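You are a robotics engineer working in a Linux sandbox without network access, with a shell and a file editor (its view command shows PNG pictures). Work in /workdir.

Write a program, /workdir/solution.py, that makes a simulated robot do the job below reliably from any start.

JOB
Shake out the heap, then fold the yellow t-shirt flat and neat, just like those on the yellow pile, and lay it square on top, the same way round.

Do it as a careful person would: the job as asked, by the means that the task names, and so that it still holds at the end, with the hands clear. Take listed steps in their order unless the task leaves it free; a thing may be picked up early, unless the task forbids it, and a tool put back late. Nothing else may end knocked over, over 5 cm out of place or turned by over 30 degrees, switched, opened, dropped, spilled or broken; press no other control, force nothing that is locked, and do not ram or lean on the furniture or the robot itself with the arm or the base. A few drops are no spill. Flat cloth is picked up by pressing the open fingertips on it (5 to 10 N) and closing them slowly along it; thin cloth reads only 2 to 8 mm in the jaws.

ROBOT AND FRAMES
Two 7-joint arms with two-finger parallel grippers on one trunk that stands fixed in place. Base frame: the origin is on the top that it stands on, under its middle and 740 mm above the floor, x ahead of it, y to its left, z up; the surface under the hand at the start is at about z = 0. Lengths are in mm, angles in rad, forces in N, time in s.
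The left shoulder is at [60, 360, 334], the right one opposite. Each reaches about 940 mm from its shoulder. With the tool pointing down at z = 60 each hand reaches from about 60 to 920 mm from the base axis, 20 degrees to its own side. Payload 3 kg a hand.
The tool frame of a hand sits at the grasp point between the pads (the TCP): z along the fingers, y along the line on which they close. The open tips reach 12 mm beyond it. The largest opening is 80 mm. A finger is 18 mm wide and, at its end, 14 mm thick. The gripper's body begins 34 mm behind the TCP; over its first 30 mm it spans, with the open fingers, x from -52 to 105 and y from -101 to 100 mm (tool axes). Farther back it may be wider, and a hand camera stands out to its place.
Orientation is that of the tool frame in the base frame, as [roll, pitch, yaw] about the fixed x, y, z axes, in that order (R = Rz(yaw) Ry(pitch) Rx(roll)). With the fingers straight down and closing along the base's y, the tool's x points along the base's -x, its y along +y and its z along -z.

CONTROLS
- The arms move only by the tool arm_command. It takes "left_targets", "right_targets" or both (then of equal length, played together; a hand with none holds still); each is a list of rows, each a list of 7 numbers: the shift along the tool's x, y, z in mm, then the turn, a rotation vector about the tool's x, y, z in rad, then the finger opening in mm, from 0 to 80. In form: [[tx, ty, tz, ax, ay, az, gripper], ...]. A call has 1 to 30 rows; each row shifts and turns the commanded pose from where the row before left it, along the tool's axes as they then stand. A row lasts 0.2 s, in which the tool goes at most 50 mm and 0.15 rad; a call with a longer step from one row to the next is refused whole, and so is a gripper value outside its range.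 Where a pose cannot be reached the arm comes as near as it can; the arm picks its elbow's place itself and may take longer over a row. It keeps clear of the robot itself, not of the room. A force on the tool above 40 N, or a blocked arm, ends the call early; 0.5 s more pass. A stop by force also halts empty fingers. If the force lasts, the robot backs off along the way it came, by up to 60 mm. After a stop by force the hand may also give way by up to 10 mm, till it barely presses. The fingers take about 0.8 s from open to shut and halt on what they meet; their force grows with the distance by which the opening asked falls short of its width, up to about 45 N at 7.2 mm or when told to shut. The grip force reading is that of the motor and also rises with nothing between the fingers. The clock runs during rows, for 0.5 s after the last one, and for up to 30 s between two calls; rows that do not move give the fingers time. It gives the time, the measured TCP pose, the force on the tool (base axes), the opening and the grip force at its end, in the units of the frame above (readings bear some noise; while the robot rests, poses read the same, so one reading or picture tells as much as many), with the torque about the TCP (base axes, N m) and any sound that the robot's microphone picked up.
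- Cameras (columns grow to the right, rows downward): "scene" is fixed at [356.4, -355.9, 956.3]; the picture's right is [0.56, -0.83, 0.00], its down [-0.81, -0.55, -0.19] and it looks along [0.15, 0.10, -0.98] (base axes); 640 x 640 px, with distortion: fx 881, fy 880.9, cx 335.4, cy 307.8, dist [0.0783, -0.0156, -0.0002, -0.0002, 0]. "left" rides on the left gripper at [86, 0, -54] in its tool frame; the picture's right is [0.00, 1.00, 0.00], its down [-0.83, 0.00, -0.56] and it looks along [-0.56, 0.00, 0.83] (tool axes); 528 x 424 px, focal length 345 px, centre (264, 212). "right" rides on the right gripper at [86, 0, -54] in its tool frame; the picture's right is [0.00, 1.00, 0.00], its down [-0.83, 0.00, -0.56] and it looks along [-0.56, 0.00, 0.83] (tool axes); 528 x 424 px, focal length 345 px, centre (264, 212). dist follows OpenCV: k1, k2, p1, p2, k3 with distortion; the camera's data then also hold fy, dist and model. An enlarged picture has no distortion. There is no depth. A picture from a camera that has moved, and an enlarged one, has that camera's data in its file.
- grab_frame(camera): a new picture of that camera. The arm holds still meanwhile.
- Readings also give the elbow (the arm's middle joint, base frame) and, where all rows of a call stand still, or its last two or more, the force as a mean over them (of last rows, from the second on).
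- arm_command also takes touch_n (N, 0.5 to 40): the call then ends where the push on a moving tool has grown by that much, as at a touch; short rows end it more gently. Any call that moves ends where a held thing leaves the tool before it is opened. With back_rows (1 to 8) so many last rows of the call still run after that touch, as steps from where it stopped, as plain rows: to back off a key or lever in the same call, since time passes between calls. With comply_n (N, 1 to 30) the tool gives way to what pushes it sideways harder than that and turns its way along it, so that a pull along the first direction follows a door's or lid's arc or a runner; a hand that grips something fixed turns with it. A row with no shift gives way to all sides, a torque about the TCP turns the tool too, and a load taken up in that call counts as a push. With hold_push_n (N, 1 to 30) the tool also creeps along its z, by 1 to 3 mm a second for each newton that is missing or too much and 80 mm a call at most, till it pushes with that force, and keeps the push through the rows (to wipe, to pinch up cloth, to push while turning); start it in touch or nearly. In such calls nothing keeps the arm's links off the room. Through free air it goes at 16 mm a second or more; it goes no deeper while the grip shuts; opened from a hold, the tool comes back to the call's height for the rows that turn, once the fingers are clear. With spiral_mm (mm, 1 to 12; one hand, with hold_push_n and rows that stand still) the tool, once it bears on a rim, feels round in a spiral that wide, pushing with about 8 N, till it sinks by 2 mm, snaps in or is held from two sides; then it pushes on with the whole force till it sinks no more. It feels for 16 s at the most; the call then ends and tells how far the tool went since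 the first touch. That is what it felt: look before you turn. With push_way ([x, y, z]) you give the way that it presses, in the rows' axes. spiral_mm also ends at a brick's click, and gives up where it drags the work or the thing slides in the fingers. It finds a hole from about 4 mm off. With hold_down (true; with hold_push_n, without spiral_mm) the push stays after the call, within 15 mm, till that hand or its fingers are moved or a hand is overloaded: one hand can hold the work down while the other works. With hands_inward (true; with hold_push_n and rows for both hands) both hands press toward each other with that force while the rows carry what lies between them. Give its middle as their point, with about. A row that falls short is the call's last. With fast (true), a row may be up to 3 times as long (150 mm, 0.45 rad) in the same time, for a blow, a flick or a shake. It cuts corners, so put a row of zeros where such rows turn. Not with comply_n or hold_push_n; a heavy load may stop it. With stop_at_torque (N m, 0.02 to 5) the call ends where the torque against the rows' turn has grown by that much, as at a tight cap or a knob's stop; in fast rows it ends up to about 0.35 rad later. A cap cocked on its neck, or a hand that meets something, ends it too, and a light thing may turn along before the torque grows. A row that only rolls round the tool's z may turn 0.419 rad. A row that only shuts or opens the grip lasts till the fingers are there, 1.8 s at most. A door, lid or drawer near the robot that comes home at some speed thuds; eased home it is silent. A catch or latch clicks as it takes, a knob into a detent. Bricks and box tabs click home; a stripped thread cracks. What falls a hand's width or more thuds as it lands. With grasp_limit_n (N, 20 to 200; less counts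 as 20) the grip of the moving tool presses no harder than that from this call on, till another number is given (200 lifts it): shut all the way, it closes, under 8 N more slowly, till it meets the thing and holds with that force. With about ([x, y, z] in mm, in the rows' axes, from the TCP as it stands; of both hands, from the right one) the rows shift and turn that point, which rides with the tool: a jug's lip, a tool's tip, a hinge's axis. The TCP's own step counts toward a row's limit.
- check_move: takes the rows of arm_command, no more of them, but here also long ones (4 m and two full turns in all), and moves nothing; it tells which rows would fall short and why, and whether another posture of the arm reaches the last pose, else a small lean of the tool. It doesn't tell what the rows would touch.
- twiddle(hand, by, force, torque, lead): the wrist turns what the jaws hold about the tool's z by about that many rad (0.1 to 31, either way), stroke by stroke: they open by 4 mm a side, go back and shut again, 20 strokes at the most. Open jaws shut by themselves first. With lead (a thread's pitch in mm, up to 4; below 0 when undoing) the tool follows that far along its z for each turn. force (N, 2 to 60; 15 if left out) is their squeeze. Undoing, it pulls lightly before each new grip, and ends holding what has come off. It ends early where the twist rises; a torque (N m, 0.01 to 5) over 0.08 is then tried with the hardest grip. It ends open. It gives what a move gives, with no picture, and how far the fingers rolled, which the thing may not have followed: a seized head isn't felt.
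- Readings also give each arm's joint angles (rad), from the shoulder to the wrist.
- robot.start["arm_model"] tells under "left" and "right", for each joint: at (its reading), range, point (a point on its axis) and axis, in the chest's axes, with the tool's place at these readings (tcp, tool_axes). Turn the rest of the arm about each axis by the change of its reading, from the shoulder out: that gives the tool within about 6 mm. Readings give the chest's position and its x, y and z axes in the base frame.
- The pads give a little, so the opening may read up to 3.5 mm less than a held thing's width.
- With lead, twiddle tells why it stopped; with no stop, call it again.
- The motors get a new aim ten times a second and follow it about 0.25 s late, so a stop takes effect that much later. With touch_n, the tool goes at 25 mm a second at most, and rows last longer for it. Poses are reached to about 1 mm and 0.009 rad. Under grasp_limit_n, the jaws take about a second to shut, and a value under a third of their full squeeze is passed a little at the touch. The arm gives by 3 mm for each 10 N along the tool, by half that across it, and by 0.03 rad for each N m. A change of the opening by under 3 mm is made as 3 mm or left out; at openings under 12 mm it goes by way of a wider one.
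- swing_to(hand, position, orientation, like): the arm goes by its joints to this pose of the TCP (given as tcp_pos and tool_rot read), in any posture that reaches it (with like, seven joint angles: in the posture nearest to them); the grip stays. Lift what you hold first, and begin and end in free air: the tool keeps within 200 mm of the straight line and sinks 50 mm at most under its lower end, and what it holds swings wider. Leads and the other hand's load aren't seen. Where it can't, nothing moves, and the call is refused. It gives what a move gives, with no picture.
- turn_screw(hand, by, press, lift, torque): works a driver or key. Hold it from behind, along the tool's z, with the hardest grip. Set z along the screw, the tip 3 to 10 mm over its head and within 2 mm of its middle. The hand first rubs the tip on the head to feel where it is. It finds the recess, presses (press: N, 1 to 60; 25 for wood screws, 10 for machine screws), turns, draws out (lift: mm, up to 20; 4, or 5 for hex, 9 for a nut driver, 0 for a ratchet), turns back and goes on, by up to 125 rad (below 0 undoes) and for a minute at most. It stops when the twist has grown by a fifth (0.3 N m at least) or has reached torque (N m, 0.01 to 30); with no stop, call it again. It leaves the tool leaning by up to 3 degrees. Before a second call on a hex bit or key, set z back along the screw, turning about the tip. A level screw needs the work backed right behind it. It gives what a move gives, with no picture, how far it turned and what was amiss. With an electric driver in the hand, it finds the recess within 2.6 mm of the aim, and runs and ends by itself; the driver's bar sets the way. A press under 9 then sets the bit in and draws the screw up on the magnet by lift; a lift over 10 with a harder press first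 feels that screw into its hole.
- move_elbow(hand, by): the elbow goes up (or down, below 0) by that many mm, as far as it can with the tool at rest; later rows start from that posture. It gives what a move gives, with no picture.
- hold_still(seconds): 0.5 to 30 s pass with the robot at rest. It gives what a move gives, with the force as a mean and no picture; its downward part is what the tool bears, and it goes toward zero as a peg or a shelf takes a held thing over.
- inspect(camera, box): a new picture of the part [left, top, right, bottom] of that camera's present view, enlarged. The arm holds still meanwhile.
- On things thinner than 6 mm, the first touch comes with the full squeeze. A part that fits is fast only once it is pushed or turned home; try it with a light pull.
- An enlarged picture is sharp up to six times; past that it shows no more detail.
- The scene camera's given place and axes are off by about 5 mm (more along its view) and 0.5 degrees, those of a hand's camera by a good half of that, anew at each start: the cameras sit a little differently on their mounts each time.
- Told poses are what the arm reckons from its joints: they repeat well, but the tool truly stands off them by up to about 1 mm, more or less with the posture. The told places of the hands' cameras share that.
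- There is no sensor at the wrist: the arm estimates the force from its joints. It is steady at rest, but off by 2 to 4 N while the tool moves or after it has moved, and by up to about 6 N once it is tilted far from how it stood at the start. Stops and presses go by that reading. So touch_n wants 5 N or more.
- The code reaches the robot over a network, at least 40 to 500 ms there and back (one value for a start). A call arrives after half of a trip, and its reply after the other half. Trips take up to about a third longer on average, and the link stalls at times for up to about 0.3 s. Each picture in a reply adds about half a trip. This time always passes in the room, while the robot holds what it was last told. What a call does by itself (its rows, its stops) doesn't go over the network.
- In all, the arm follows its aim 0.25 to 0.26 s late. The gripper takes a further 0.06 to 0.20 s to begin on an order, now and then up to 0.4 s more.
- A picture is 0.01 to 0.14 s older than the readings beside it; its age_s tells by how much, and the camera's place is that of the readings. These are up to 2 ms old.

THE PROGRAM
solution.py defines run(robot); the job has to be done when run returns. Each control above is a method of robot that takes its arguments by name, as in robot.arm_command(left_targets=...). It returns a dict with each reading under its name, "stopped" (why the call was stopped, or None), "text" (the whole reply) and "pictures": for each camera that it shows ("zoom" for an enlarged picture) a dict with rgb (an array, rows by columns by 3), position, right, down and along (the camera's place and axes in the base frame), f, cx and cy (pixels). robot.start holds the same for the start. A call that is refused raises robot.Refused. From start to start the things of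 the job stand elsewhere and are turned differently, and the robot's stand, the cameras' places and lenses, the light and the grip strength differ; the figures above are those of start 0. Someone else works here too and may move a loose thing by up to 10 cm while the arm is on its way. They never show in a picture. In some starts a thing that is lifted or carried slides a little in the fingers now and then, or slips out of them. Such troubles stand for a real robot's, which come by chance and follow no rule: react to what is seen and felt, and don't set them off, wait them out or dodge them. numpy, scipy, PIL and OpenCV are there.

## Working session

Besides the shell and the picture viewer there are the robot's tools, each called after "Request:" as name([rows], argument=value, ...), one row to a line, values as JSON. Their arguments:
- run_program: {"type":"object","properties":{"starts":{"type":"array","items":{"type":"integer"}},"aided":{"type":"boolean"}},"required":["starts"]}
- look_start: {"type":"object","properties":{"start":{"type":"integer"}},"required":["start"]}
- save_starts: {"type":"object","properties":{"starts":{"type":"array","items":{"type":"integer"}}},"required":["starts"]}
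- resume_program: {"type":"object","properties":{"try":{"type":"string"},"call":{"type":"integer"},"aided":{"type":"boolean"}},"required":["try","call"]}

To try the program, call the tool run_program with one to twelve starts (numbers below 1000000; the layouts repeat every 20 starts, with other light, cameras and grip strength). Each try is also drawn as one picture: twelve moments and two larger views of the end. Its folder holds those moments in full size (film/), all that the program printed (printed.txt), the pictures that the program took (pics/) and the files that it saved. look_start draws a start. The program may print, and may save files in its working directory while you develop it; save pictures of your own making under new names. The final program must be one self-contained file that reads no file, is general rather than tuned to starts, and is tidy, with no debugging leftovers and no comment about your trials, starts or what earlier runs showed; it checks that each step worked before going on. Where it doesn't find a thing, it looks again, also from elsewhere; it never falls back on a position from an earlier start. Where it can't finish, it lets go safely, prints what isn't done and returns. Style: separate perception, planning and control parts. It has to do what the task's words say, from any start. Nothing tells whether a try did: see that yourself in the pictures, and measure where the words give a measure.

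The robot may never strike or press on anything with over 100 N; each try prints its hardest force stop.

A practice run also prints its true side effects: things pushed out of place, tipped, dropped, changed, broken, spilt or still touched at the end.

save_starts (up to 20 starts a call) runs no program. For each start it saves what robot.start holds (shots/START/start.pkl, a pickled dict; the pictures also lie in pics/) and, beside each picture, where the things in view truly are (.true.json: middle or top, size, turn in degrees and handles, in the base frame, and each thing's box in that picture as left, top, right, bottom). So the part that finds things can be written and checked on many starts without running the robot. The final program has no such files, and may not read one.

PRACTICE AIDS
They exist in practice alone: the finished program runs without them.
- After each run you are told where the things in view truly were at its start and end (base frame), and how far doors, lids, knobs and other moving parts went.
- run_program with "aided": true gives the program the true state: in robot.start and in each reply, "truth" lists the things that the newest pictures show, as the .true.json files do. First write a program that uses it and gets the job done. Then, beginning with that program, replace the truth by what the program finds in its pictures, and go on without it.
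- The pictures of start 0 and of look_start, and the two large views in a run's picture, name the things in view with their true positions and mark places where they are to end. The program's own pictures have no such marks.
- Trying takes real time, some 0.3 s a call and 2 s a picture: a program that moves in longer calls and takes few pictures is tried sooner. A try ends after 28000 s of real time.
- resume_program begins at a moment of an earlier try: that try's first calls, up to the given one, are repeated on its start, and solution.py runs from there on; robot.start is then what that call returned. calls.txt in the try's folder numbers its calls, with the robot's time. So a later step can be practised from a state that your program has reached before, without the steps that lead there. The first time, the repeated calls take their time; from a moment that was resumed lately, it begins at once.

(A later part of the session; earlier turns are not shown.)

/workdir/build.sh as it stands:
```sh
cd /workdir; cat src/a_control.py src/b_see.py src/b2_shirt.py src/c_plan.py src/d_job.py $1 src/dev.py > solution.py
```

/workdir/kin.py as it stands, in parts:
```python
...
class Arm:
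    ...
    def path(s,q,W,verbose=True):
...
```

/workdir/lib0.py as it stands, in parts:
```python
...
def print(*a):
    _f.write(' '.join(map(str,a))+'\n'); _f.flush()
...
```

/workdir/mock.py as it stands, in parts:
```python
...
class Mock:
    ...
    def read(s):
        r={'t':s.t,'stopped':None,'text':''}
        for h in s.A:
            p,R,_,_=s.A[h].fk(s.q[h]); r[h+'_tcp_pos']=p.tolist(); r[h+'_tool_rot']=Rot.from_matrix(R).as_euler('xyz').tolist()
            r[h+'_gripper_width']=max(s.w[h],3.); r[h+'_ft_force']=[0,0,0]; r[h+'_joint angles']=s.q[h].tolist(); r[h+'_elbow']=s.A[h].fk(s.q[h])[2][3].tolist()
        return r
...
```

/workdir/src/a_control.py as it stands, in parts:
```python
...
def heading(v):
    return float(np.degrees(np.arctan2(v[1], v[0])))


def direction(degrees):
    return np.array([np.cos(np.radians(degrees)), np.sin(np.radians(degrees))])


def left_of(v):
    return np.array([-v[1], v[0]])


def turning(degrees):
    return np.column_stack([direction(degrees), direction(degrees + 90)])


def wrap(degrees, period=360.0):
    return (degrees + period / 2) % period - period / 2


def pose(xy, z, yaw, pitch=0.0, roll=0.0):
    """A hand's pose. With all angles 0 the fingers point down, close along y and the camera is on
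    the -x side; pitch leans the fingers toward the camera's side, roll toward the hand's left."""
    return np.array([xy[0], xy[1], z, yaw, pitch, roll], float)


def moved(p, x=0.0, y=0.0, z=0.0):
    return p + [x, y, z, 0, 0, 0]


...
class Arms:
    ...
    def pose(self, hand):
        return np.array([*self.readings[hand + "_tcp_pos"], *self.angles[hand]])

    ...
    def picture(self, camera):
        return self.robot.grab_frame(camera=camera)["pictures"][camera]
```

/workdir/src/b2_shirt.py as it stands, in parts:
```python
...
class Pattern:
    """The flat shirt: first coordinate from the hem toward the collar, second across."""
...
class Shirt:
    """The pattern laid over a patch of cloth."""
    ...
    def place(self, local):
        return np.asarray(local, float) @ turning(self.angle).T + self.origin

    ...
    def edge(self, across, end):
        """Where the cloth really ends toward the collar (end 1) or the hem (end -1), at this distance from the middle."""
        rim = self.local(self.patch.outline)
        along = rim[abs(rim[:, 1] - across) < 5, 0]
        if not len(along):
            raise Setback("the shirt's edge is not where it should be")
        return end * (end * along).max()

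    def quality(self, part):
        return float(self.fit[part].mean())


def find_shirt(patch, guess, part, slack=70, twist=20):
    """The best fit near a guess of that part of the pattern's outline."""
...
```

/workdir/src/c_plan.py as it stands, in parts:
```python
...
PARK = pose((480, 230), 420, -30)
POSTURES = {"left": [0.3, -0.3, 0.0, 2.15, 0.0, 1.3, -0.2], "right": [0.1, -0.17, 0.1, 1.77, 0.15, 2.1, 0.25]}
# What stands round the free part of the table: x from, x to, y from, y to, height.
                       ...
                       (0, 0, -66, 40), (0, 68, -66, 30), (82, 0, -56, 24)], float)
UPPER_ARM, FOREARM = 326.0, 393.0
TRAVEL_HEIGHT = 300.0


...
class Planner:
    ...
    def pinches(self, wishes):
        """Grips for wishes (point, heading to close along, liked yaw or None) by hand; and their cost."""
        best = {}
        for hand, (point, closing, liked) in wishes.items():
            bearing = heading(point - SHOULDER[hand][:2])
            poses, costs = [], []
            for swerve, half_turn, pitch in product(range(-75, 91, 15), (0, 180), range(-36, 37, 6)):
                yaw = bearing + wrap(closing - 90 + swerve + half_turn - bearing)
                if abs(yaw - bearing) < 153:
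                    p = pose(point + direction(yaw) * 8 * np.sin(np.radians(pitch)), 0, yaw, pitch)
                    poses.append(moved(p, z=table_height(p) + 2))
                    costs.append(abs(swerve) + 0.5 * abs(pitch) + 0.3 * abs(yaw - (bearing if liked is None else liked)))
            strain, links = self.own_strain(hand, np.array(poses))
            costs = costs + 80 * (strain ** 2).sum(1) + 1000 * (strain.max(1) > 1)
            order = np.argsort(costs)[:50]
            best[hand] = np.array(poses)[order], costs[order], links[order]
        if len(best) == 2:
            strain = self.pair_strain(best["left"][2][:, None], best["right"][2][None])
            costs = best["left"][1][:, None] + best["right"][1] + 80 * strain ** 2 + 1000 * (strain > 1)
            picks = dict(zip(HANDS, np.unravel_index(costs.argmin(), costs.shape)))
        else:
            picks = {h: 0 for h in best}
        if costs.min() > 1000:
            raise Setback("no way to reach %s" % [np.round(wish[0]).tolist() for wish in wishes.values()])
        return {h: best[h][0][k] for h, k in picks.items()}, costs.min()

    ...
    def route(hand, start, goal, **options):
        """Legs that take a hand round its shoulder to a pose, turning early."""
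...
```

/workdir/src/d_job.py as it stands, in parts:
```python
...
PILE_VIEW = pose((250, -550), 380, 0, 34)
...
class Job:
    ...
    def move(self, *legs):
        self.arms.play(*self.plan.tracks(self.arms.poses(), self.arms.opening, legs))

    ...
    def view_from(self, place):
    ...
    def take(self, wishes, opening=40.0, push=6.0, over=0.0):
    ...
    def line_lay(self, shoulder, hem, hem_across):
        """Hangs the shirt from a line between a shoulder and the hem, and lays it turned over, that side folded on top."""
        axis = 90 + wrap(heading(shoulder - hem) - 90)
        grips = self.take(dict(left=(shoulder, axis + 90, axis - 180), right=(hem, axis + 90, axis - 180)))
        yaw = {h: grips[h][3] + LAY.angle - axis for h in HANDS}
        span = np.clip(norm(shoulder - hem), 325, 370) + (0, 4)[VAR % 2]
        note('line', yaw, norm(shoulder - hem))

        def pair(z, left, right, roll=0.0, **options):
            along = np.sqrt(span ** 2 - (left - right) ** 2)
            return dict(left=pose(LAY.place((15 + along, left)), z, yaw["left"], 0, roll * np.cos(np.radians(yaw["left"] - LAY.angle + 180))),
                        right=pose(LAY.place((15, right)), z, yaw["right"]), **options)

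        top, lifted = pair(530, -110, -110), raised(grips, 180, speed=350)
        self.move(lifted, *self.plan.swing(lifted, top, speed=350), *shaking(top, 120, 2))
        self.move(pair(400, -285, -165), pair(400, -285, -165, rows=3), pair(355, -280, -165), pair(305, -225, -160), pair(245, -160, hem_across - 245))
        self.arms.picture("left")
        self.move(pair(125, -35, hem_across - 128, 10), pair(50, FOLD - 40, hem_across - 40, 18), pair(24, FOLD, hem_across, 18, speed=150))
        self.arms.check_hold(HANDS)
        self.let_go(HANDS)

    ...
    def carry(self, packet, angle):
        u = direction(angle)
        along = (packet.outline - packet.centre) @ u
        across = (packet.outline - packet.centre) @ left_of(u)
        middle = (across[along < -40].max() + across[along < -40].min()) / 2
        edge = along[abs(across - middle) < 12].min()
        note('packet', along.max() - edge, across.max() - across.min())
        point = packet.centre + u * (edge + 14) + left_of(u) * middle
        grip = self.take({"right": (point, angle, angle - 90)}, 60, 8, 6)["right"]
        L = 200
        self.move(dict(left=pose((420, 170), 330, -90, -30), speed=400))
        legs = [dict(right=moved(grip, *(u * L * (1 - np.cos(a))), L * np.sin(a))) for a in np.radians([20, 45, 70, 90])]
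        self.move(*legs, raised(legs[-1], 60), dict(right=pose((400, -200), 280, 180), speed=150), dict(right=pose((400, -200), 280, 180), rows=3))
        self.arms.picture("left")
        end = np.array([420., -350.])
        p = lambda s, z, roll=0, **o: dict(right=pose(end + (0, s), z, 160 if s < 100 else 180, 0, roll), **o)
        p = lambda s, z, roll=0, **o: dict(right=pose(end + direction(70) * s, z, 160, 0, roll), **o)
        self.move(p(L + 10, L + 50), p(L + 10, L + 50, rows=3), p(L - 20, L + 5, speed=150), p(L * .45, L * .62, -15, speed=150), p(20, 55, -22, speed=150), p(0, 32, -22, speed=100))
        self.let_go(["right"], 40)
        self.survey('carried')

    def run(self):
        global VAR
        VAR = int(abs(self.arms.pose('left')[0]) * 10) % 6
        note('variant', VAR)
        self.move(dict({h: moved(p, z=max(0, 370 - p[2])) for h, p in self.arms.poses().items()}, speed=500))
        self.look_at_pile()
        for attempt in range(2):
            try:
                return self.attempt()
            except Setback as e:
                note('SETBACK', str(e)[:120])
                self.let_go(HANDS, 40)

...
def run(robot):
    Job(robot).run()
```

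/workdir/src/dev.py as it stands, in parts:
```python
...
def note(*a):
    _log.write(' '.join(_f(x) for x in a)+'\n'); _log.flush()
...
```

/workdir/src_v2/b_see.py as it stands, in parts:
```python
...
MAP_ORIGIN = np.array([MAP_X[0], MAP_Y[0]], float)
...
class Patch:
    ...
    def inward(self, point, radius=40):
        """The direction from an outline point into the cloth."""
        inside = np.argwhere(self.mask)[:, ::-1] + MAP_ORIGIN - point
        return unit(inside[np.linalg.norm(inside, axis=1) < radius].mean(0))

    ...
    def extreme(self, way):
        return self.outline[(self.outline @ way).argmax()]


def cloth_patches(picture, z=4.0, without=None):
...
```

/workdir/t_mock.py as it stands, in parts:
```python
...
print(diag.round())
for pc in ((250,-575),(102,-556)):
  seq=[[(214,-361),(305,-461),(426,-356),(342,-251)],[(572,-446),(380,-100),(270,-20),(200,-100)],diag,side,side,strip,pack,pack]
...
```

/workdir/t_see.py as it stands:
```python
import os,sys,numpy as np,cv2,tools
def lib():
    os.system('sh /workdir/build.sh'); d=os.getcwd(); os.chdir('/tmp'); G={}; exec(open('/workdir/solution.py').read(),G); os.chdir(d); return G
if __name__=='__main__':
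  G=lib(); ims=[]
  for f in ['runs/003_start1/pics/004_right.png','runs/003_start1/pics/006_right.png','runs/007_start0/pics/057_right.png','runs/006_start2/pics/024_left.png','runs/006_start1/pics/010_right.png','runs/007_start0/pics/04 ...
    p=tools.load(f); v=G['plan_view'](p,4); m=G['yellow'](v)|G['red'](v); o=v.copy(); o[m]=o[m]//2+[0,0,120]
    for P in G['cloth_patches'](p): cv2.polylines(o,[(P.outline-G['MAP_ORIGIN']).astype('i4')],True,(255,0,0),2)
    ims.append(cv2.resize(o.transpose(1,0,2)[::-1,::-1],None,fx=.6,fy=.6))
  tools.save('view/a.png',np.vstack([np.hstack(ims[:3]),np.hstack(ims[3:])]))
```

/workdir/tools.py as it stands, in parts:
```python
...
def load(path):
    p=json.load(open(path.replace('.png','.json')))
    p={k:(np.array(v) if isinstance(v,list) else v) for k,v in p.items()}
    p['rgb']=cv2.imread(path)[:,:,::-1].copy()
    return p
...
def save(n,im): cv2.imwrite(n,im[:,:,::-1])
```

```bash
cd /workdir && python - <<'E'
s=open('src/c_plan.py').read()
s=s.replace('''                yaw = bearing + wrap(closing - 90 + swerve + half_turn - bearing)
                if abs(yaw - bearing) < 153:
''','''                yaw = middle + wrap(closing - 90 + swerve + half_turn - middle)
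                if abs(yaw - middle) < 152 and (liked is None or abs(yaw - liked) < 95):
''')
s=s.replace('''            poses, costs = [], []
''','''            middle, poses, costs = bearing + WRIST_MIDDLE[hand], [], []
''')
s=s.replace('''UPPER_ARM, FOREARM = 326.0, 393.0
''','''UPPER_ARM, FOREARM = 326.0, 393.0
WRIST_MIDDLE = {"left": -45.0, "right": 45.0}
''')
s=s.replace('"left": [0.3, -0.3, 0.0, 2.15, 0.0, 1.3, -0.2], "right": [0.1, -0.17, 0.1, 1.77, 0.15, 2.1, 0.25]','"left": [0.3, -0.38, 0.0, 2.24, 0.0, 1.28, -0.22], "right": [0.11, -0.14, 0.11, 1.76, 0.15, 2.09, 0.25]')
open('src/c_plan.py','w').write(s)
s=open('src/d_job.py').read()
a=s.index("        grip = self.take({\"right\": (point, angle, angle - 90)}, 60, 8, 6)")
b=s.index("    def run(self):")
s=s[:a]+'''        pile, turn = self.plan.pile, (90, -90)[VAR % 2]
        opening, inset = ((60, 14), (44, 10), (30, 7))[VAR % 3]
        point = packet.centre + u * (edge + inset) + left_of(u) * middle
        grip = self.take({"right": (point, angle, angle - turn)}, opening, 8, 6)["right"]
        length = along.max() - edge - inset
        arc = [dict(right=moved(grip, *(u * length * 0.8 * (1 - np.cos(a))), length * np.sin(a))) for a in np.radians([20, 45, 70, 90])]
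        yaw, ahead = grip[3] + turn + pile.heading - angle + turn * 2 - 360 * 0, direction(pile.heading)
        yaw = pile.heading + turn + (grip[3] - (angle - turn))
        end = pile.centre - ahead * (length + inset) / 2 + ahead * inset

        def over(back, height, roll=0, **options):
            return dict(right=pose(end + ahead * back, pile.top + height, yaw, 0, -roll * np.sign(turn)), **options)

        hanging = moved(arc[-1]["right"], z=90)
        note('carry', turn, opening, 'end', end, yaw)
        self.move(*arc, dict(right=hanging), *[dict(leg, speed=200) for leg in self.plan.route("right", hanging, over(length + 5, length + 60)["right"])],
                  over(length + 5, length + 40, rows=5))
        self.arms.picture("scene")
        self.move(over(length - 5, length + 12, speed=120), over(length * 0.8, length * 0.88, 10, speed=120), over(length * 0.45, length * 0.62, 20, speed=120),
                  over(22, 58, 25, speed=120), over(0, 26, 25, speed=80))
        self.arms.picture("scene")
        here = self.arms.pose("right")
        self.move(dict(right=here, open=26, exact=True), dict(right=moved(here, *(-ahead * 18), 36), exact=True), dict(right=moved(here, *(-ahead * 25), 110)))
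        self.view_from(PILE_VIEW)
        self.arms.picture("scene")

'''+s[b:]
s=s.replace("        yaw, ahead = grip[3] + turn + pile.heading - angle + turn * 2 - 360 * 0, direction(pile.heading)\n","        ahead = direction(pile.heading)\n")
s=s.replace("        point = packet.centre + u * (edge + 14) + left_of(u) * middle\n","")
open('src/d_job.py','w').write(s)
E
sed -i 's/^for pc in ((250,-575),(102,-556)):/for var,pc in enumerate(((250,-575),(102,-556),(102,-556),(250,-575))):\n  G["FORCE"]=var/' t_mock.py
sed -i "s/VAR = int(abs(self.arms.pose('left')\[0\]) \* 10) % 6/VAR = globals().get('FORCE', int(abs(self.arms.pose('left')[0]) * 10) % 6)/" src/d_job.py
python t_mock.py v > /tmp/m.txt 2>&1; grep -n "BAD\|SETBACK\|Trace\|Error\|carry" /tmp/m.txt | cut -c1-220; awk '/look strip/{f=1} f{print} /^time/{exit}' /tmp/m.txt | cut -c1-220
```

```text
51:BAD  t=45.2 24 {'l': ([482, -106, 23], 'err 0', 'mar 0.79 j4', 'own 273', 'q3 0.1'), 'r': ([358, -432, 21], 'err 0', 'mar 0.03 j7', 'own 125', 'q3 -0.4')} gap (120, 18, 4, 2) jump 1.31
64:BAD  t=61.5 14 {'l': ([480, 230, 420], 'err 0', 'mar 0.57 j4', 'own 270', 'q3 -0.2'), 'r': ([430, -240, 500], 'err 0', 'mar 0.21 j4', 'own 116', 'q3 -2.0')} gap (-16, 1, 3, 2) jump 0.46
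106:BAD  t=105.5 14 {'l': ([298, -13, 32], 'err 0', 'mar 0.49 j4', 'own 264', 'q3 0.1'), 'r': ([174, -95, 32], 'err 0', 'mar 0.14 j4', 'own 87', 'q3 0.4')} gap (-8, 12, 2, 4) jump 0.21
108:BAD  t=106.6 3 {'l': ([298, -13, 117], 'err 0', 'mar 0.43 j4', 'own 264', 'q3 -0.0'), 'r': ([174, -95, 117], 'err 0', 'mar 0.16 j4', 'own 135', 'q3 0.5')} gap (-7, 0, 2, 4) jump 0.22
118:carry 90 60 end [156 -575] 90
225:BAD  t=103.5 14 {'l': ([298, -13, 32], 'err 0', 'mar 0.49 j4', 'own 264', 'q3 0.1'), 'r': ([174, -95, 32], 'err 0', 'mar 0.14 j4', 'own 87', 'q3 0.4')} gap (-8, 12, 2, 4) jump 0.21
227:BAD  t=104.6 3 {'l': ([298, -13, 117], 'err 0', 'mar 0.43 j4', 'own 264', 'q3 -0.0'), 'r': ([174, -95, 117], 'err 0', 'mar 0.16 j4', 'own 135', 'q3 0.5')} gap (-7, 0, 2, 4) jump 0.22
237:carry -90 44 end [4.37 -556] -90
344:BAD  t=103.5 14 {'l': ([298, -13, 32], 'err 0', 'mar 0.49 j4', 'own 264', 'q3 0.1'), 'r': ([174, -95, 32], 'err 0', 'mar 0.14 j4', 'own 87', 'q3 0.4')} gap (-8, 12, 2, 4) jump 0.21
346:BAD  t=104.6 3 {'l': ([298, -13, 117], 'err 0', 'mar 0.43 j4', 'own 264', 'q3 -0.0'), 'r': ([174, -95, 117], 'err 0', 'mar 0.16 j4', 'own 135', 'q3 0.5')} gap (-7, 0, 2, 4) jump 0.22
356:carry 90 30 end [1.37 -556] 90
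409:BAD  t=45.2 24 {'l': ([482, -106, 23], 'err 0', 'mar 0.79 j4', 'own 273', 'q3 0.1'), 'r': ([358, -432, 21], 'err 0', 'mar 0.03 j7', 'own 125', 'q3 -0.4')} gap (120, 18, 4, 2) jump 1.31
422:BAD  t=61.5 14 {'l': ([480, 230, 420], 'err 0', 'mar 0.56 j4', 'own 269', 'q3 -0.2'), 'r': ([430, -240, 500], 'err 0', 'mar 0.21 j4', 'own 116', 'q3 -2.0')} gap (-16, 1, 3, 2) jump 0.47
464:BAD  t=105.5 14 {'l': ([298, -13, 32], 'err 0', 'mar 0.49 j4', 'own 264', 'q3 0.1'), 'r': ([174, -95, 32], 'err 0', 'mar 0.14 j4', 'own 87', 'q3 0.4')} gap (-8, 12, 2, 4) jump 0.21
466:BAD  t=106.6 3 {'l': ([298, -13, 117], 'err 0', 'mar 0.43 j4', 'own 264', 'q3 -0.0'), 'r': ([174, -95, 117], 'err 0', 'mar 0.16 j4', 'own 135', 'q3 0.5')} gap (-7, 0, 2, 4) jump 0.22
476:carry -90 60 end [156 -575] -90
look strip area 68574 red 0
strip [[-90 90] [-90 90] [-91 90] [-90 90] [-79 79]] -0.41 405
grips {left:[494 -303 16.48 -116 -18.00 0.00] right:[372 -388 15.90 34 12.00 0.00]} 66
  plan 18 strain [0.00 0.35 0.00 0.11 0.00 0.00 0.00] at 17 lean [4.07 2.35]
     t=99.8 18 {'l': ([494, -303, 22], 'err 0', 'mar 0.56 j2', 'own 272', 'q3 0.0'), 'r': ([372, -388, 22], 'err 0', 'mar 0.18 j4', 'own 157', 'q3 -0.3')} gap (46, 12, 5, 5) jump 0.38
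     t=101.3 5 {'l': ([494, -303, 22], 'err 0', 'mar 0.56 j2', 'own 339', 'q3 0.0'), 'r': ([372, -388, 22], 'err 0', 'mar 0.21 j4', 'own 157', 'q3 -0.2')} gap (49, 0, 5, 5) jump 0.01
     t=102.2 2 {'l': ([494, -303, 22], 'err 0', 'mar 0.56 j2', 'own 339', 'q3 0.0'), 'r': ([372, -388, 22], 'err 0', 'mar 0.21 j4', 'own 157', 'q3 -0.2')} gap (49, 0, 5, 5) jump 0.01
  plan 14 strain [0.00 0.02 0.04 0.37 0.00 0.00 0.22] at 5 lean [22 25]
BAD  t=105.5 14 {'l': ([298, -13, 32], 'err 0', 'mar 0.49 j4', 'own 264', 'q3 0.1'), 'r': ([174, -95, 32], 'err 0', 'mar 0.14 j4', 'own 87', 'q3 0.4')} gap (-8, 12, 2, 4) jump 0.21
  plan 3 strain [0.00 0.00 0.00 0.26 0.00 0.00 0.11] at 1 lean [0.66 1.50]
BAD  t=106.6 3 {'l': ([298, -13, 117], 'err 0', 'mar 0.43 j4', 'own 264', 'q3 -0.0'), 'r': ([174, -95, 117], 'err 0', 'mar 0.16 j4', 'own 135', 'q3 0.5')} gap (-7, 0, 2, 4) jump 0.22
  plan 15 strain [0.00 0.00 0.00 0.22 0.00 0.00 0.07] at 0 lean [0.71 2.65]
     t=110.1 15 {'l': ([480, 230, 420], 'err 0', 'mar 0.45 j4', 'own 267', 'q3 -0.2'), 'r': ([430, -240, 500], 'err 0', 'mar 0.17 j4', 'own 121', 'q3 -0.2')} gap (37, 0, 3, 3) jump 0.41
look packet area 34218 red 0
packet 215 181
grips {right:[326 -189 15.17 34 6.00 0.00]} 3.55
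  plan 10 strain [0.34 0.00 0.00 0.00] at 8 lean [5.02]
     t=112.6 10 {'r': ([326, -189, 27], 'err 0', 'mar 0.14 j4', 'own 133', 'q3 -0.0')} gap (250, 1, 5, 5) jump 0.36
     t=114.1 5 {'r': ([326, -189, 27], 'err 0', 'mar 0.17 j4', 'own 134', 'q3 -0.0')} gap (347, 0, 5, 4) jump 0.00
     t=115.0 2 {'r': ([326, -189, 27], 'err 0', 'mar 0.17 j4', 'own 134', 'q3 -0.0')} gap (347, 0, 5, 4) jump 0.00
carry 90 60 end [156 -575] 90
  plan 31 strain [0.10 0.00 0.00 0.00] at 0 lean [5.44]
     t=121.5 30 {'r': ([363, -575, 287], 'err 0', 'mar 0.18 j4', 'own 138', 'q3 -0.7')} gap (200, 8, 5, 3) jump 0.19
     t=122.2 1 {'r': ([363, -575, 283], 'err 0', 'mar 0.37 j4', 'own 203', 'q3 -0.7')} gap (558, 0, 5, 0) jump 0.02
  plan 16 strain [0.33 0.00 0.84 0.00] at 14 lean [37]
     t=125.9 16 {'r': ([156, -575, 68], 'err 0', 'mar 0.14 j4', 'own 123', 'q3 -1.9')} gap (558, 0, 5, 0) jump 0.18
  plan 4 strain [0.32 0.00 0.27 0.00] at 1 lean [3.23]
     t=127.2 4 {'r': ([131, -575, 178], 'err 0', 'mar 0.15 j4', 'own 123', 'q3 -1.1')} gap (558, 0, 5, 0) jump 0.37
  plan 11 strain [0.17 0.00 0.00 0.00] at 2 lean [12.25]
     t=129.9 11 {'r': ([250, -550, 380], 'err 0', 'mar 0.18 j4', 'own 81', 'q3 0.5')} gap (413, 6, 1, 1) jump 0.29
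time 129.89999999999998 19.106385707855225
```

```bash
cd /workdir && sed -i 's/right=(hem, axis + 90, axis - 180)))/right=(hem, axis + 90, axis - 180 * (axis > 100))))/' src/d_job.py && cat > /tmp/t2.py <<'E'
import sys; sys.path.insert(0,'/workdir')
import numpy as np,cv2,tools,surv
from t_see import lib
G=lib(); globals().update(G)
ims=[]
for k,n in ((13,78),(15,57),(5,56),(10,56),(12,75)):
    p=tools.load(f'runs/009_start{k}/pics/{n:03d}_right.png')
    cloth=max([c for c in cloth_patches(p) if c.centre[1]>-480],key=lambda c:c.area)
    tip, corner = (cloth.extreme(direction(a)) for a in (113, -67))
    angle = heading(tip - corner) - 52
    guess = Shirt(cloth, corner - turning(angle) @ (0, -150), angle)
    part = Pattern.FAR_PART & (Pattern.POINTS[:, 0] > 5)
    s = find_shirt(cloth, guess, part, 50, 16)
    print(k,s.origin.round(),round(s.angle),round(s.quality(part),2),guess.origin.round(),round(angle), s.edge(-92,1))
    v=cloth.view.copy(); v=np.clip(v*1.3,0,255).astype('u1')
    cv2.polylines(v,[(s.place(Pattern.CORNERS)-MAP_ORIGIN).astype('i4')],True,(255,0,0),2)
    cv2.circle(v,tuple((s.place((s.edge(-92,1)-16,-92))-MAP_ORIGIN).astype(int).tolist()),6,(0,0,255),-1)
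    cv2.circle(v,tuple((corner+22*cloth.inward(corner)-MAP_ORIGIN).astype(int).tolist()),6,(0,0,255),-1)
    ims.append(cv2.resize(np.ascontiguousarray(v[200:,100:].transpose(1,0,2)[::-1,::-1]),None,fx=.42,fy=.42))
tools.save('view/a.png',np.hstack(ims))
E
python /tmp/t2.py; python t_mock.py 2>&1 | grep "BAD\|SETB\|Error" | cut -c1-200
```

```text
13 [ 199. -363.] 58 0.86 [ 194. -367.] 55 386.9693524048033
15 [ 198. -380.] 57 0.85 [ 214. -391.] 56 385.2436764422782
5 [ 198. -392.] 57 0.59 [ 224. -380.] 51 379.5739808754147
10 [ 193. -379.] 58 0.55 [ 217. -360.] 58 381.21879648080005
12 [ 285. -366.] 65 0.32 [ 221. -363.] 60 369.2566321271417
BAD  t=105.9 14 {'l': ([298, -13, 32], 'err 0', 'mar 0.49 j4', 'own 264', 'q3 0.1'), 'r': ([174, -95, 32], 'err 0', 'mar 0.14 j4', 'own 87', 'q3 0.4')} gap (-8, 12, 2, 4) jump 0.21
BAD  t=107.0 3 {'l': ([298, -13, 117], 'err 0', 'mar 0.43 j4', 'own 264', 'q3 -0.0'), 'r': ([174, -95, 117], 'err 0', 'mar 0.16 j4', 'own 135', 'q3 0.5')} gap (-7, 0, 2, 4) jump 0.22
BAD  t=105.9 14 {'l': ([298, -13, 32], 'err 0', 'mar 0.49 j4', 'own 264', 'q3 0.1'), 'r': ([174, -95, 32], 'err 0', 'mar 0.14 j4', 'own 87', 'q3 0.4')} gap (-8, 12, 2, 4) jump 0.21
BAD  t=107.0 3 {'l': ([298, -13, 117], 'err 0', 'mar 0.43 j4', 'own 264', 'q3 -0.0'), 'r': ([174, -95, 117], 'err 0', 'mar 0.16 j4', 'own 135', 'q3 0.5')} gap (-7, 0, 2, 4) jump 0.22
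BAD  t=105.9 14 {'l': ([298, -13, 32], 'err 0', 'mar 0.49 j4', 'own 264', 'q3 0.1'), 'r': ([174, -95, 32], 'err 0', 'mar 0.14 j4', 'own 87', 'q3 0.4')} gap (-8, 12, 2, 4) jump 0.21
BAD  t=107.0 3 {'l': ([298, -13, 117], 'err 0', 'mar 0.43 j4', 'own 264', 'q3 -0.0'), 'r': ([174, -95, 117], 'err 0', 'mar 0.16 j4', 'own 135', 'q3 0.5')} gap (-7, 0, 2, 4) jump 0.22
BAD  t=105.9 14 {'l': ([298, -13, 32], 'err 0', 'mar 0.49 j4', 'own 264', 'q3 0.1'), 'r': ([174, -95, 32], 'err 0', 'mar 0.14 j4', 'own 87', 'q3 0.4')} gap (-8, 12, 2, 4) jump 0.21
BAD  t=107.0 3 {'l': ([298, -13, 117], 'err 0', 'mar 0.43 j4', 'own 264', 'q3 -0.0'), 'r': ([174, -95, 117], 'err 0', 'mar 0.16 j4', 'own 135', 'q3 0.5')} gap (-7, 0, 2, 4) jump 0.22
```

View /workdir/view/a.png

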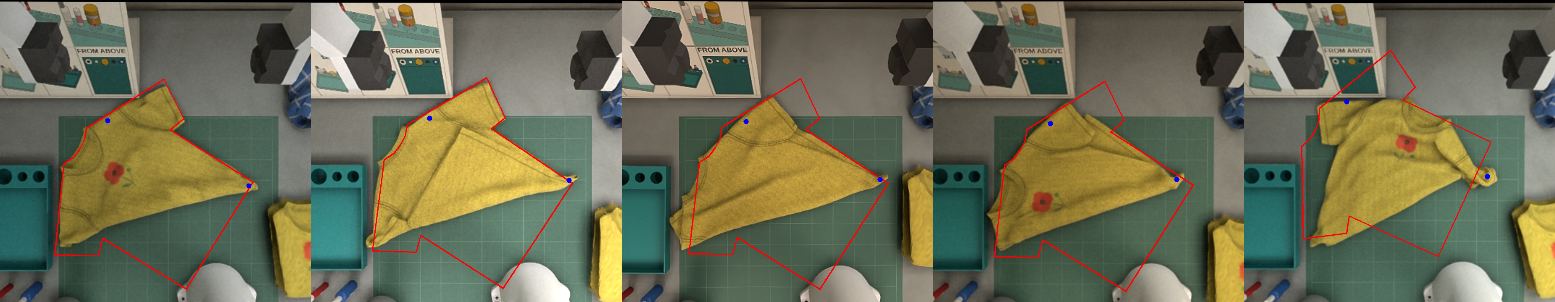

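```bash
cd /workdir && sh build.sh && python -c "
import pickle
print([(k,int(abs(pickle.load(open(f'shots/{k}/start.pkl','rb'))['left_tcp_pos'][0])*10)%6) for k in range(20)])"
```

```text
[(0, 2), (1, 0), (2, 5), (3, 2), (4, 2), (5, 0), (6, 0), (7, 4), (8, 1), (9, 3), (10, 0), (11, 3), (12, 1), (13, 3), (14, 0), (15, 4), (16, 0), (17, 2), (18, 2), (19, 5)]
```

Request:
run_program(starts=[0,1,2,3,4,5,6,7,8,9,10,11], aided=true)

```text
start 0: the program ran to its end; ended at 373 s after 114 calls; force stops 2, the hardest at 40 N; side effects: poppy tee is still touched; picture: runs/015_start0/film.png
truly, at the start (base frame, mm): yellow t-shirt middle [333.0, -354.0, 35.0], its own corners (two of the hem, then the upper outer ends) [[377.0, -362.0, 1.0], [327.0, -382.0, 2.0], [218.0, -364.0, 1.0], [373.0, -297.0, 1.0]], the middle of its top edge [304.0, -354.0, 56.0], 18% lying open; caddy leaflet middle [624.0, 35.0, 133.0], turned -90.0 degrees; checked cloth middle [545.0, -604.0, 18.0], its own corners [[558.0, -573.0, 1.0], [454.0, -569.0, 37.0], [487.0, -541.0, 25.0], [600.0, -737.0, 6.0]], 30% lying open
truly, at the end (base frame, mm): yellow t-shirt middle [252.0, -97.0, 21.0], its own corners (two of the hem, then the upper outer ends) [[196.0, -5.0, 46.0], [134.0, -97.0, 110.0], [322.0, -62.0, 9.0], [263.0, -131.0, 12.0]], the middle of its top edge [222.0, -30.0, 2.0], 26% lying open; teal caddy middle [245.0, 135.0, 13.0], turned -90.0 degrees; oil dropper middle [75.0, 70.0, 39.0], turned -90.0 degrees; needle case middle [75.0, 135.0, 35.0], turned -90.0 degrees; caddy leaflet middle [624.0, 35.0, 133.0], turned -90.0 degrees

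start 1: the program ran to its end; ended at 244 s after 79 calls; force stops 0; side effects: none; picture: runs/015_start1/film.png
truly, at the start (base frame, mm): yellow t-shirt middle [307.0, -355.0, 35.0], its own corners (two of the hem, then the upper outer ends) [[263.0, -348.0, 1.0], [313.0, -328.0, 2.0], [423.0, -345.0, 1.0], [268.0, -413.0, 1.0]], the middle of its top edge [337.0, -355.0, 56.0], 18% lying open; caddy leaflet middle [624.0, 35.0, 133.0], turned -90.0 degrees; checked cloth middle [545.0, -604.0, 18.0], its own corners [[558.0, -573.0, 1.0], [454.0, -569.0, 37.0], [487.0, -541.0, 25.0], [600.0, -737.0, 6.0]], 30% lying open; folded yellow t-shirt middle [241.0, -606.0, 31.0], turned -86.0 degrees; folded yellow t-shirt middle [254.0, -600.0, 10.0], turned -89.0 degrees
truly, at the end (base frame, mm): yellow t-shirt middle [198.0, -570.0, 64.0], its own corners (two of the hem, then the upper outer ends) [[296.0, -500.0, 36.0], [298.0, -619.0, 51.0], [207.0, -508.0, 68.0], [174.0, -572.0, 55.0]], the middle of its top edge [296.0, -553.0, 57.0], 21% lying open; folded yellow t-shirt middle [241.0, -606.0, 31.0], turned -86.0 degrees; folded yellow t-shirt middle [254.0, -600.0, 10.0], turned -89.0 degrees; caddy leaflet middle [624.0, 35.0, 133.0], turned -90.0 degrees

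start 2: the program ran to its end; ended at 381 s after 127 calls; force stops 1, the hardest at 40 N; side effects: none; picture: runs/015_start2/film.png
truly, at the start (base frame, mm): yellow t-shirt middle [311.0, -352.0, 32.0], its own corners (two of the hem, then the upper outer ends) [[316.0, -431.0, 1.0], [307.0, -359.0, 1.0], [409.0, -302.0, 1.0], [234.0, -407.0, 1.0]], the middle of its top edge [333.0, -268.0, 5.0], 20% lying open; caddy leaflet middle [624.0, 35.0, 133.0], turned -90.0 degrees; folded yellow t-shirt middle [252.0, -580.0, 31.0], turned -83.0 degrees; folded yellow t-shirt middle [264.0, -570.0, 10.0], turned -86.0 degrees
truly, at the end (base frame, mm): yellow t-shirt middle [222.0, -554.0, 62.0], its own corners (two of the hem, then the upper outer ends) [[307.0, -528.0, 43.0], [330.0, -578.0, 51.0], [225.0, -505.0, 67.0], [223.0, -599.0, 53.0]], the middle of its top edge [318.0, -539.0, 73.0], 22% lying open; folded yellow t-shirt middle [252.0, -580.0, 31.0], turned -83.0 degrees; folded yellow t-shirt middle [264.0, -570.0, 10.0], turned -86.0 degrees; caddy leaflet middle [624.0, 35.0, 133.0], turned -90.0 degrees

start 3: the program ran to its end; ended at 125 s after 49 calls; force stops 0; side effects: none; picture: runs/015_start3/film.png
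truly, at the start (base frame, mm): yellow t-shirt middle [329.0, -358.0, 32.0], its own corners (two of the hem, then the upper outer ends) [[325.0, -279.0, 1.0], [334.0, -351.0, 1.0], [231.0, -407.0, 1.0], [406.0, -303.0, 1.0]], the middle of its top edge [307.0, -442.0, 5.0], 20% lying open; caddy leaflet middle [624.0, 35.0, 133.0], turned -90.0 degrees; folded yellow t-shirt middle [220.0, -592.0, 31.0], turned -90.0 degrees; folded yellow t-shirt middle [230.0, -589.0, 10.0], turned -92.0 degrees; checked cloth middle [545.0, -604.0, 18.0], its own corners [[558.0, -573.0, 1.0], [454.0, -569.0, 37.0], [487.0, -541.0, 25.0], [600.0, -737.0, 6.0]], 30% lying open
truly, at the end (base frame, mm): yellow t-shirt middle [429.0, -279.0, 17.0], its own corners (two of the hem, then the upper outer ends) [[343.0, -221.0, 2.0], [254.0, -128.0, 2.0], [390.0, -241.0, 1.0], [517.0, -372.0, 12.0]], the middle of its top edge [522.0, -415.0, 5.0], 33% lying open; checked cloth middle [545.0, -604.0, 18.0], its own corners [[558.0, -573.0, 1.0], [454.0, -569.0, 37.0], [487.0, -541.0, 25.0], [600.0, -737.0, 6.0]], 30% lying open; folded yellow t-shirt middle [230.0, -589.0, 10.0], turned -92.0 degrees; folded yellow t-shirt middle [220.0, -592.0, 31.0], turned -90.0 degrees

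start 4: the program ran to its end; ended at 229 s after 80 calls; force stops 1, the hardest at 40 N; side effects: none; picture: runs/015_start4/film.png
truly, at the start (base frame, mm): yellow t-shirt middle [333.0, -354.0, 35.0], its own corners (two of the hem, then the upper outer ends) [[377.0, -362.0, 1.0], [327.0, -382.0, 2.0], [218.0, -364.0, 1.0], [373.0, -297.0, 1.0]], the middle of its top edge [304.0, -354.0, 56.0], 18% lying open; caddy leaflet middle [624.0, 35.0, 133.0], turned -90.0 degrees; checked cloth middle [545.0, -604.0, 18.0], its own corners [[558.0, -573.0, 1.0], [454.0, -569.0, 37.0], [487.0, -541.0, 25.0], [600.0, -737.0, 6.0]], 30% lying open; teal caddy middle [245.0, 135.0, 13.0], turned -90.0 degrees
truly, at the end (base frame, mm): yellow t-shirt middle [342.0, -227.0, 12.0], its own corners (two of the hem, then the upper outer ends) [[329.0, -146.0, 14.0], [232.0, -13.0, 5.0], [501.0, -90.0, 1.0], [294.0, -428.0, 14.0]], the middle of its top edge [422.0, -268.0, 4.0], 57% lying open

start 5: the program ran to its end; ended at 220 s after 75 calls; force stops 1, the hardest at 40 N; side effects: none; picture: runs/015_start5/film.png
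truly, at the start (base frame, mm): yellow t-shirt middle [307.0, -355.0, 35.0], its own corners (two of the hem, then the upper outer ends) [[263.0, -348.0, 1.0], [313.0, -328.0, 2.0], [423.0, -345.0, 1.0], [268.0, -413.0, 1.0]], the middle of its top edge [337.0, -355.0, 56.0], 18% lying open; caddy leaflet middle [624.0, 35.0, 133.0], turned -90.0 degrees; folded yellow t-shirt middle [251.0, -597.0, 31.0], turned -90.0 degrees; checked cloth middle [545.0, -604.0, 18.0], its own corners [[558.0, -573.0, 1.0], [454.0, -569.0, 37.0], [487.0, -541.0, 25.0], [600.0, -737.0, 6.0]], 30% lying open; folded yellow t-shirt middle [261.0, -594.0, 10.0], turned -93.0 degrees
truly, at the end (base frame, mm): yellow t-shirt middle [339.0, -155.0, 6.0], its own corners (two of the hem, then the upper outer ends) [[384.0, -407.0, 10.0], [560.0, -265.0, 2.0], [426.0, 60.0, 5.0], [300.0, -49.0, 12.0]], the middle of its top edge [191.0, -30.0, 2.0], 73% lying open

start 6: the program ran to its end; ended at 344 s after 123 calls; force stops 0; side effects: poppy tee is still touched; picture: runs/015_start6/film.png
truly, at the start (base frame, mm): yellow t-shirt middle [311.0, -352.0, 32.0], its own corners (two of the hem, then the upper outer ends) [[316.0, -431.0, 1.0], [307.0, -359.0, 1.0], [409.0, -302.0, 1.0], [234.0, -407.0, 1.0]], the middle of its top edge [333.0, -268.0, 5.0], 20% lying open; caddy leaflet middle [624.0, 35.0, 133.0], turned -90.0 degrees; checked cloth middle [545.0, -604.0, 18.0], its own corners [[558.0, -573.0, 1.0], [454.0, -569.0, 37.0], [487.0, -541.0, 25.0], [600.0, -737.0, 6.0]], 30% lying open; teal caddy middle [245.0, 135.0, 13.0], turned -90.0 degrees; folded yellow t-shirt middle [220.0, -582.0, 31.0], turned -87.0 degrees; folded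 yellow t-shirt middle [231.0, -576.0, 10.0], turned -89.0 degrees
truly, at the end (base frame, mm): yellow t-shirt middle [254.0, -104.0, 22.0], its own corners (two of the hem, then the upper outer ends) [[245.0, -3.0, 28.0], [126.0, -143.0, 139.0], [316.0, -94.0, 5.0], [264.0, -103.0, 14.0]], the middle of its top edge [217.0, -43.0, 2.0], 29% lying open; teal caddy middle [245.0, 135.0, 13.0], turned -90.0 degrees; oil dropper middle [75.0, 70.0, 39.0], turned -90.0 degrees; caddy leaflet middle [624.0, 35.0, 133.0], turned -90.0 degrees

start 7: the program ran to its end; ended at 419 s after 147 calls; force stops 2, the hardest at 40 N; side effects: none; picture: runs/015_start7/film.png
truly, at the start (base frame, mm): yellow t-shirt middle [329.0, -358.0, 32.0], its own corners (two of the hem, then the upper outer ends) [[325.0, -279.0, 1.0], [334.0, -351.0, 1.0], [231.0, -407.0, 1.0], [406.0, -303.0, 1.0]], the middle of its top edge [307.0, -442.0, 5.0], 20% lying open; caddy leaflet middle [624.0, 35.0, 133.0], turned -90.0 degrees; checked cloth middle [545.0, -604.0, 18.0], its own corners [[558.0, -573.0, 1.0], [454.0, -569.0, 37.0], [487.0, -541.0, 25.0], [600.0, -737.0, 6.0]], 30% lying open
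truly, at the end (base frame, mm): yellow t-shirt middle [266.0, -104.0, 16.0], its own corners (two of the hem, then the upper outer ends) [[235.0, 33.0, 34.0], [144.0, -44.0, 4.0], [302.0, -77.0, 8.0], [258.0, -120.0, 18.0]], the middle of its top edge [223.0, -35.0, 2.0], 27% lying open; teal caddy middle [245.0, 135.0, 13.0], turned -90.0 degrees; oil dropper middle [75.0, 70.0, 39.0], turned -90.0 degrees; caddy leaflet middle [624.0, 35.0, 133.0], turned -90.0 degrees

start 8: the program ran to its end; ended at 490 s after 160 calls; force stops 0; side effects: none; picture: runs/015_start8/film.png
truly, at the start (base frame, mm): yellow t-shirt middle [311.0, -352.0, 32.0], its own corners (two of the hem, then the upper outer ends) [[316.0, -431.0, 1.0], [307.0, -359.0, 1.0], [409.0, -302.0, 1.0], [234.0, -407.0, 1.0]], the middle of its top edge [333.0, -268.0, 5.0], 20% lying open; caddy leaflet middle [624.0, 35.0, 133.0], turned -90.0 degrees; checked cloth middle [545.0, -604.0, 18.0], its own corners [[558.0, -573.0, 1.0], [454.0, -569.0, 37.0], [487.0, -541.0, 25.0], [600.0, -737.0, 6.0]], 30% lying open
truly, at the end (base frame, mm): yellow t-shirt middle [312.0, -181.0, 9.0], its own corners (two of the hem, then the upper outer ends) [[476.0, -332.0, 13.0], [394.0, -397.0, 5.0], [298.0, -71.0, 12.0], [237.0, -124.0, 21.0]], the middle of its top edge [201.0, -26.0, 2.0], 48% lying open; checked cloth middle [545.0, -604.0, 18.0], its own corners [[558.0, -573.0, 1.0], [454.0, -569.0, 37.0], [487.0, -541.0, 25.0], [600.0, -737.0, 6.0]], 30% lying open; folded yellow t-shirt middle [105.0, -586.0, 31.0], turned -87.0 degrees; folded yellow t-shirt middle [116.0, -580.0, 10.0], turned -90.0 degrees; caddy leaflet middle [624.0, 35.0, 133.0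], turned -90.0 degrees

start 9: the program ran to its end; ended at 304 s after 105 calls; force stops 0; side effects: none; picture: runs/015_start9/film.png
truly, at the start (base frame, mm): yellow t-shirt middle [329.0, -358.0, 32.0], its own corners (two of the hem, then the upper outer ends) [[325.0, -279.0, 1.0], [334.0, -351.0, 1.0], [231.0, -407.0, 1.0], [406.0, -303.0, 1.0]], the middle of its top edge [307.0, -442.0, 5.0], 20% lying open; caddy leaflet middle [624.0, 35.0, 133.0], turned -90.0 degrees; folded yellow t-shirt middle [219.0, -573.0, 31.0], turned -98.0 degrees; checked cloth middle [545.0, -604.0, 18.0], its own corners [[558.0, -573.0, 1.0], [454.0, -569.0, 37.0], [487.0, -541.0, 25.0], [600.0, -737.0, 6.0]], 30% lying open; folded yellow t-shirt middle [229.0, -576.0, 10.0], turned -101.0 degrees
truly, at the end (base frame, mm): yellow t-shirt middle [168.0, -527.0, 57.0], its own corners (two of the hem, then the upper outer ends) [[298.0, -470.0, 31.0], [283.0, -573.0, 43.0], [198.0, -470.0, 63.0], [130.0, -559.0, 51.0]], the middle of its top edge [264.0, -509.0, 59.0], 22% lying open; folded yellow t-shirt middle [219.0, -573.0, 31.0], turned -98.0 degrees; folded yellow t-shirt middle [229.0, -576.0, 10.0], turned -101.0 degrees; caddy leaflet middle [624.0, 35.0, 133.0], turned -90.0 degrees

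start 10: the program ran to its end; ended at 284 s after 99 calls; force stops 0; side effects: none; picture: runs/015_start10/film.png
truly, at the start (base frame, mm): yellow t-shirt middle [329.0, -358.0, 32.0], its own corners (two of the hem, then the upper outer ends) [[325.0, -279.0, 1.0], [334.0, -351.0, 1.0], [231.0, -407.0, 1.0], [406.0, -303.0, 1.0]], the middle of its top edge [307.0, -442.0, 5.0], 20% lying open; caddy leaflet middle [624.0, 35.0, 133.0], turned -90.0 degrees; checked cloth middle [545.0, -604.0, 18.0], its own corners [[558.0, -573.0, 1.0], [454.0, -569.0, 37.0], [487.0, -541.0, 25.0], [600.0, -737.0, 6.0]], 30% lying open
truly, at the end (base frame, mm): yellow t-shirt middle [95.0, -538.0, 56.0], its own corners (two of the hem, then the upper outer ends) [[207.0, -432.0, 12.0], [206.0, -579.0, 43.0], [115.0, -492.0, 76.0], [58.0, -566.0, 56.0]], the middle of its top edge [195.0, -517.0, 69.0], 24% lying open; folded yellow t-shirt middle [135.0, -583.0, 31.0], turned -91.0 degrees; folded yellow t-shirt middle [145.0, -581.0, 10.0], turned -93.0 degrees; caddy leaflet middle [624.0, 35.0, 133.0], turned -90.0 degrees

start 11: the program ran to its end; ended at 224 s after 86 calls; force stops 1, the hardest at 40 N; side effects: none; picture: runs/015_start11/film.png
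truly, at the start (base frame, mm): yellow t-shirt middle [311.0, -352.0, 32.0], its own corners (two of the hem, then the upper outer ends) [[315.0, -431.0, 1.0], [306.0, -359.0, 1.0], [409.0, -303.0, 1.0], [234.0, -407.0, 1.0]], the middle of its top edge [333.0, -268.0, 5.0], 20% lying open; caddy leaflet middle [624.0, 35.0, 133.0], turned -90.0 degrees; folded yellow t-shirt middle [230.0, -600.0, 31.0], turned -94.0 degrees; folded yellow t-shirt middle [240.0, -600.0, 10.0], turned -96.0 degrees; checked cloth middle [545.0, -605.0, 18.0], its own corners [[558.0, -573.0, 1.0], [453.0, -569.0, 37.0], [486.0, -541.0, 25.0], [600.0, -737.0, 6.0]], 30% lying open
truly, at the end (base frame, mm): yellow t-shirt middle [319.0, -179.0, 9.0], its own corners (two of the hem, then the upper outer ends) [[491.0, -333.0, 16.0], [406.0, -385.0, 9.0], [305.0, -67.0, 17.0], [245.0, -119.0, 20.0]], the middle of its top edge [206.0, -24.0, 2.0], 49% lying open; folded yellow t-shirt middle [230.0, -600.0, 31.0], turned -94.0 degrees; folded yellow t-shirt middle [240.0, -600.0, 10.0], turned -96.0 degrees; checked cloth middle [545.0, -605.0, 18.0], its own corners [[558.0, -573.0, 1.0], [453.0, -569.0, 37.0], [486.0, -541.0, 25.0], [600.0, -737.0, 6.0]], 30% lying open; caddy leaflet middle [624.0, 35.0, 133.0], turned -90.0 degrees
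```

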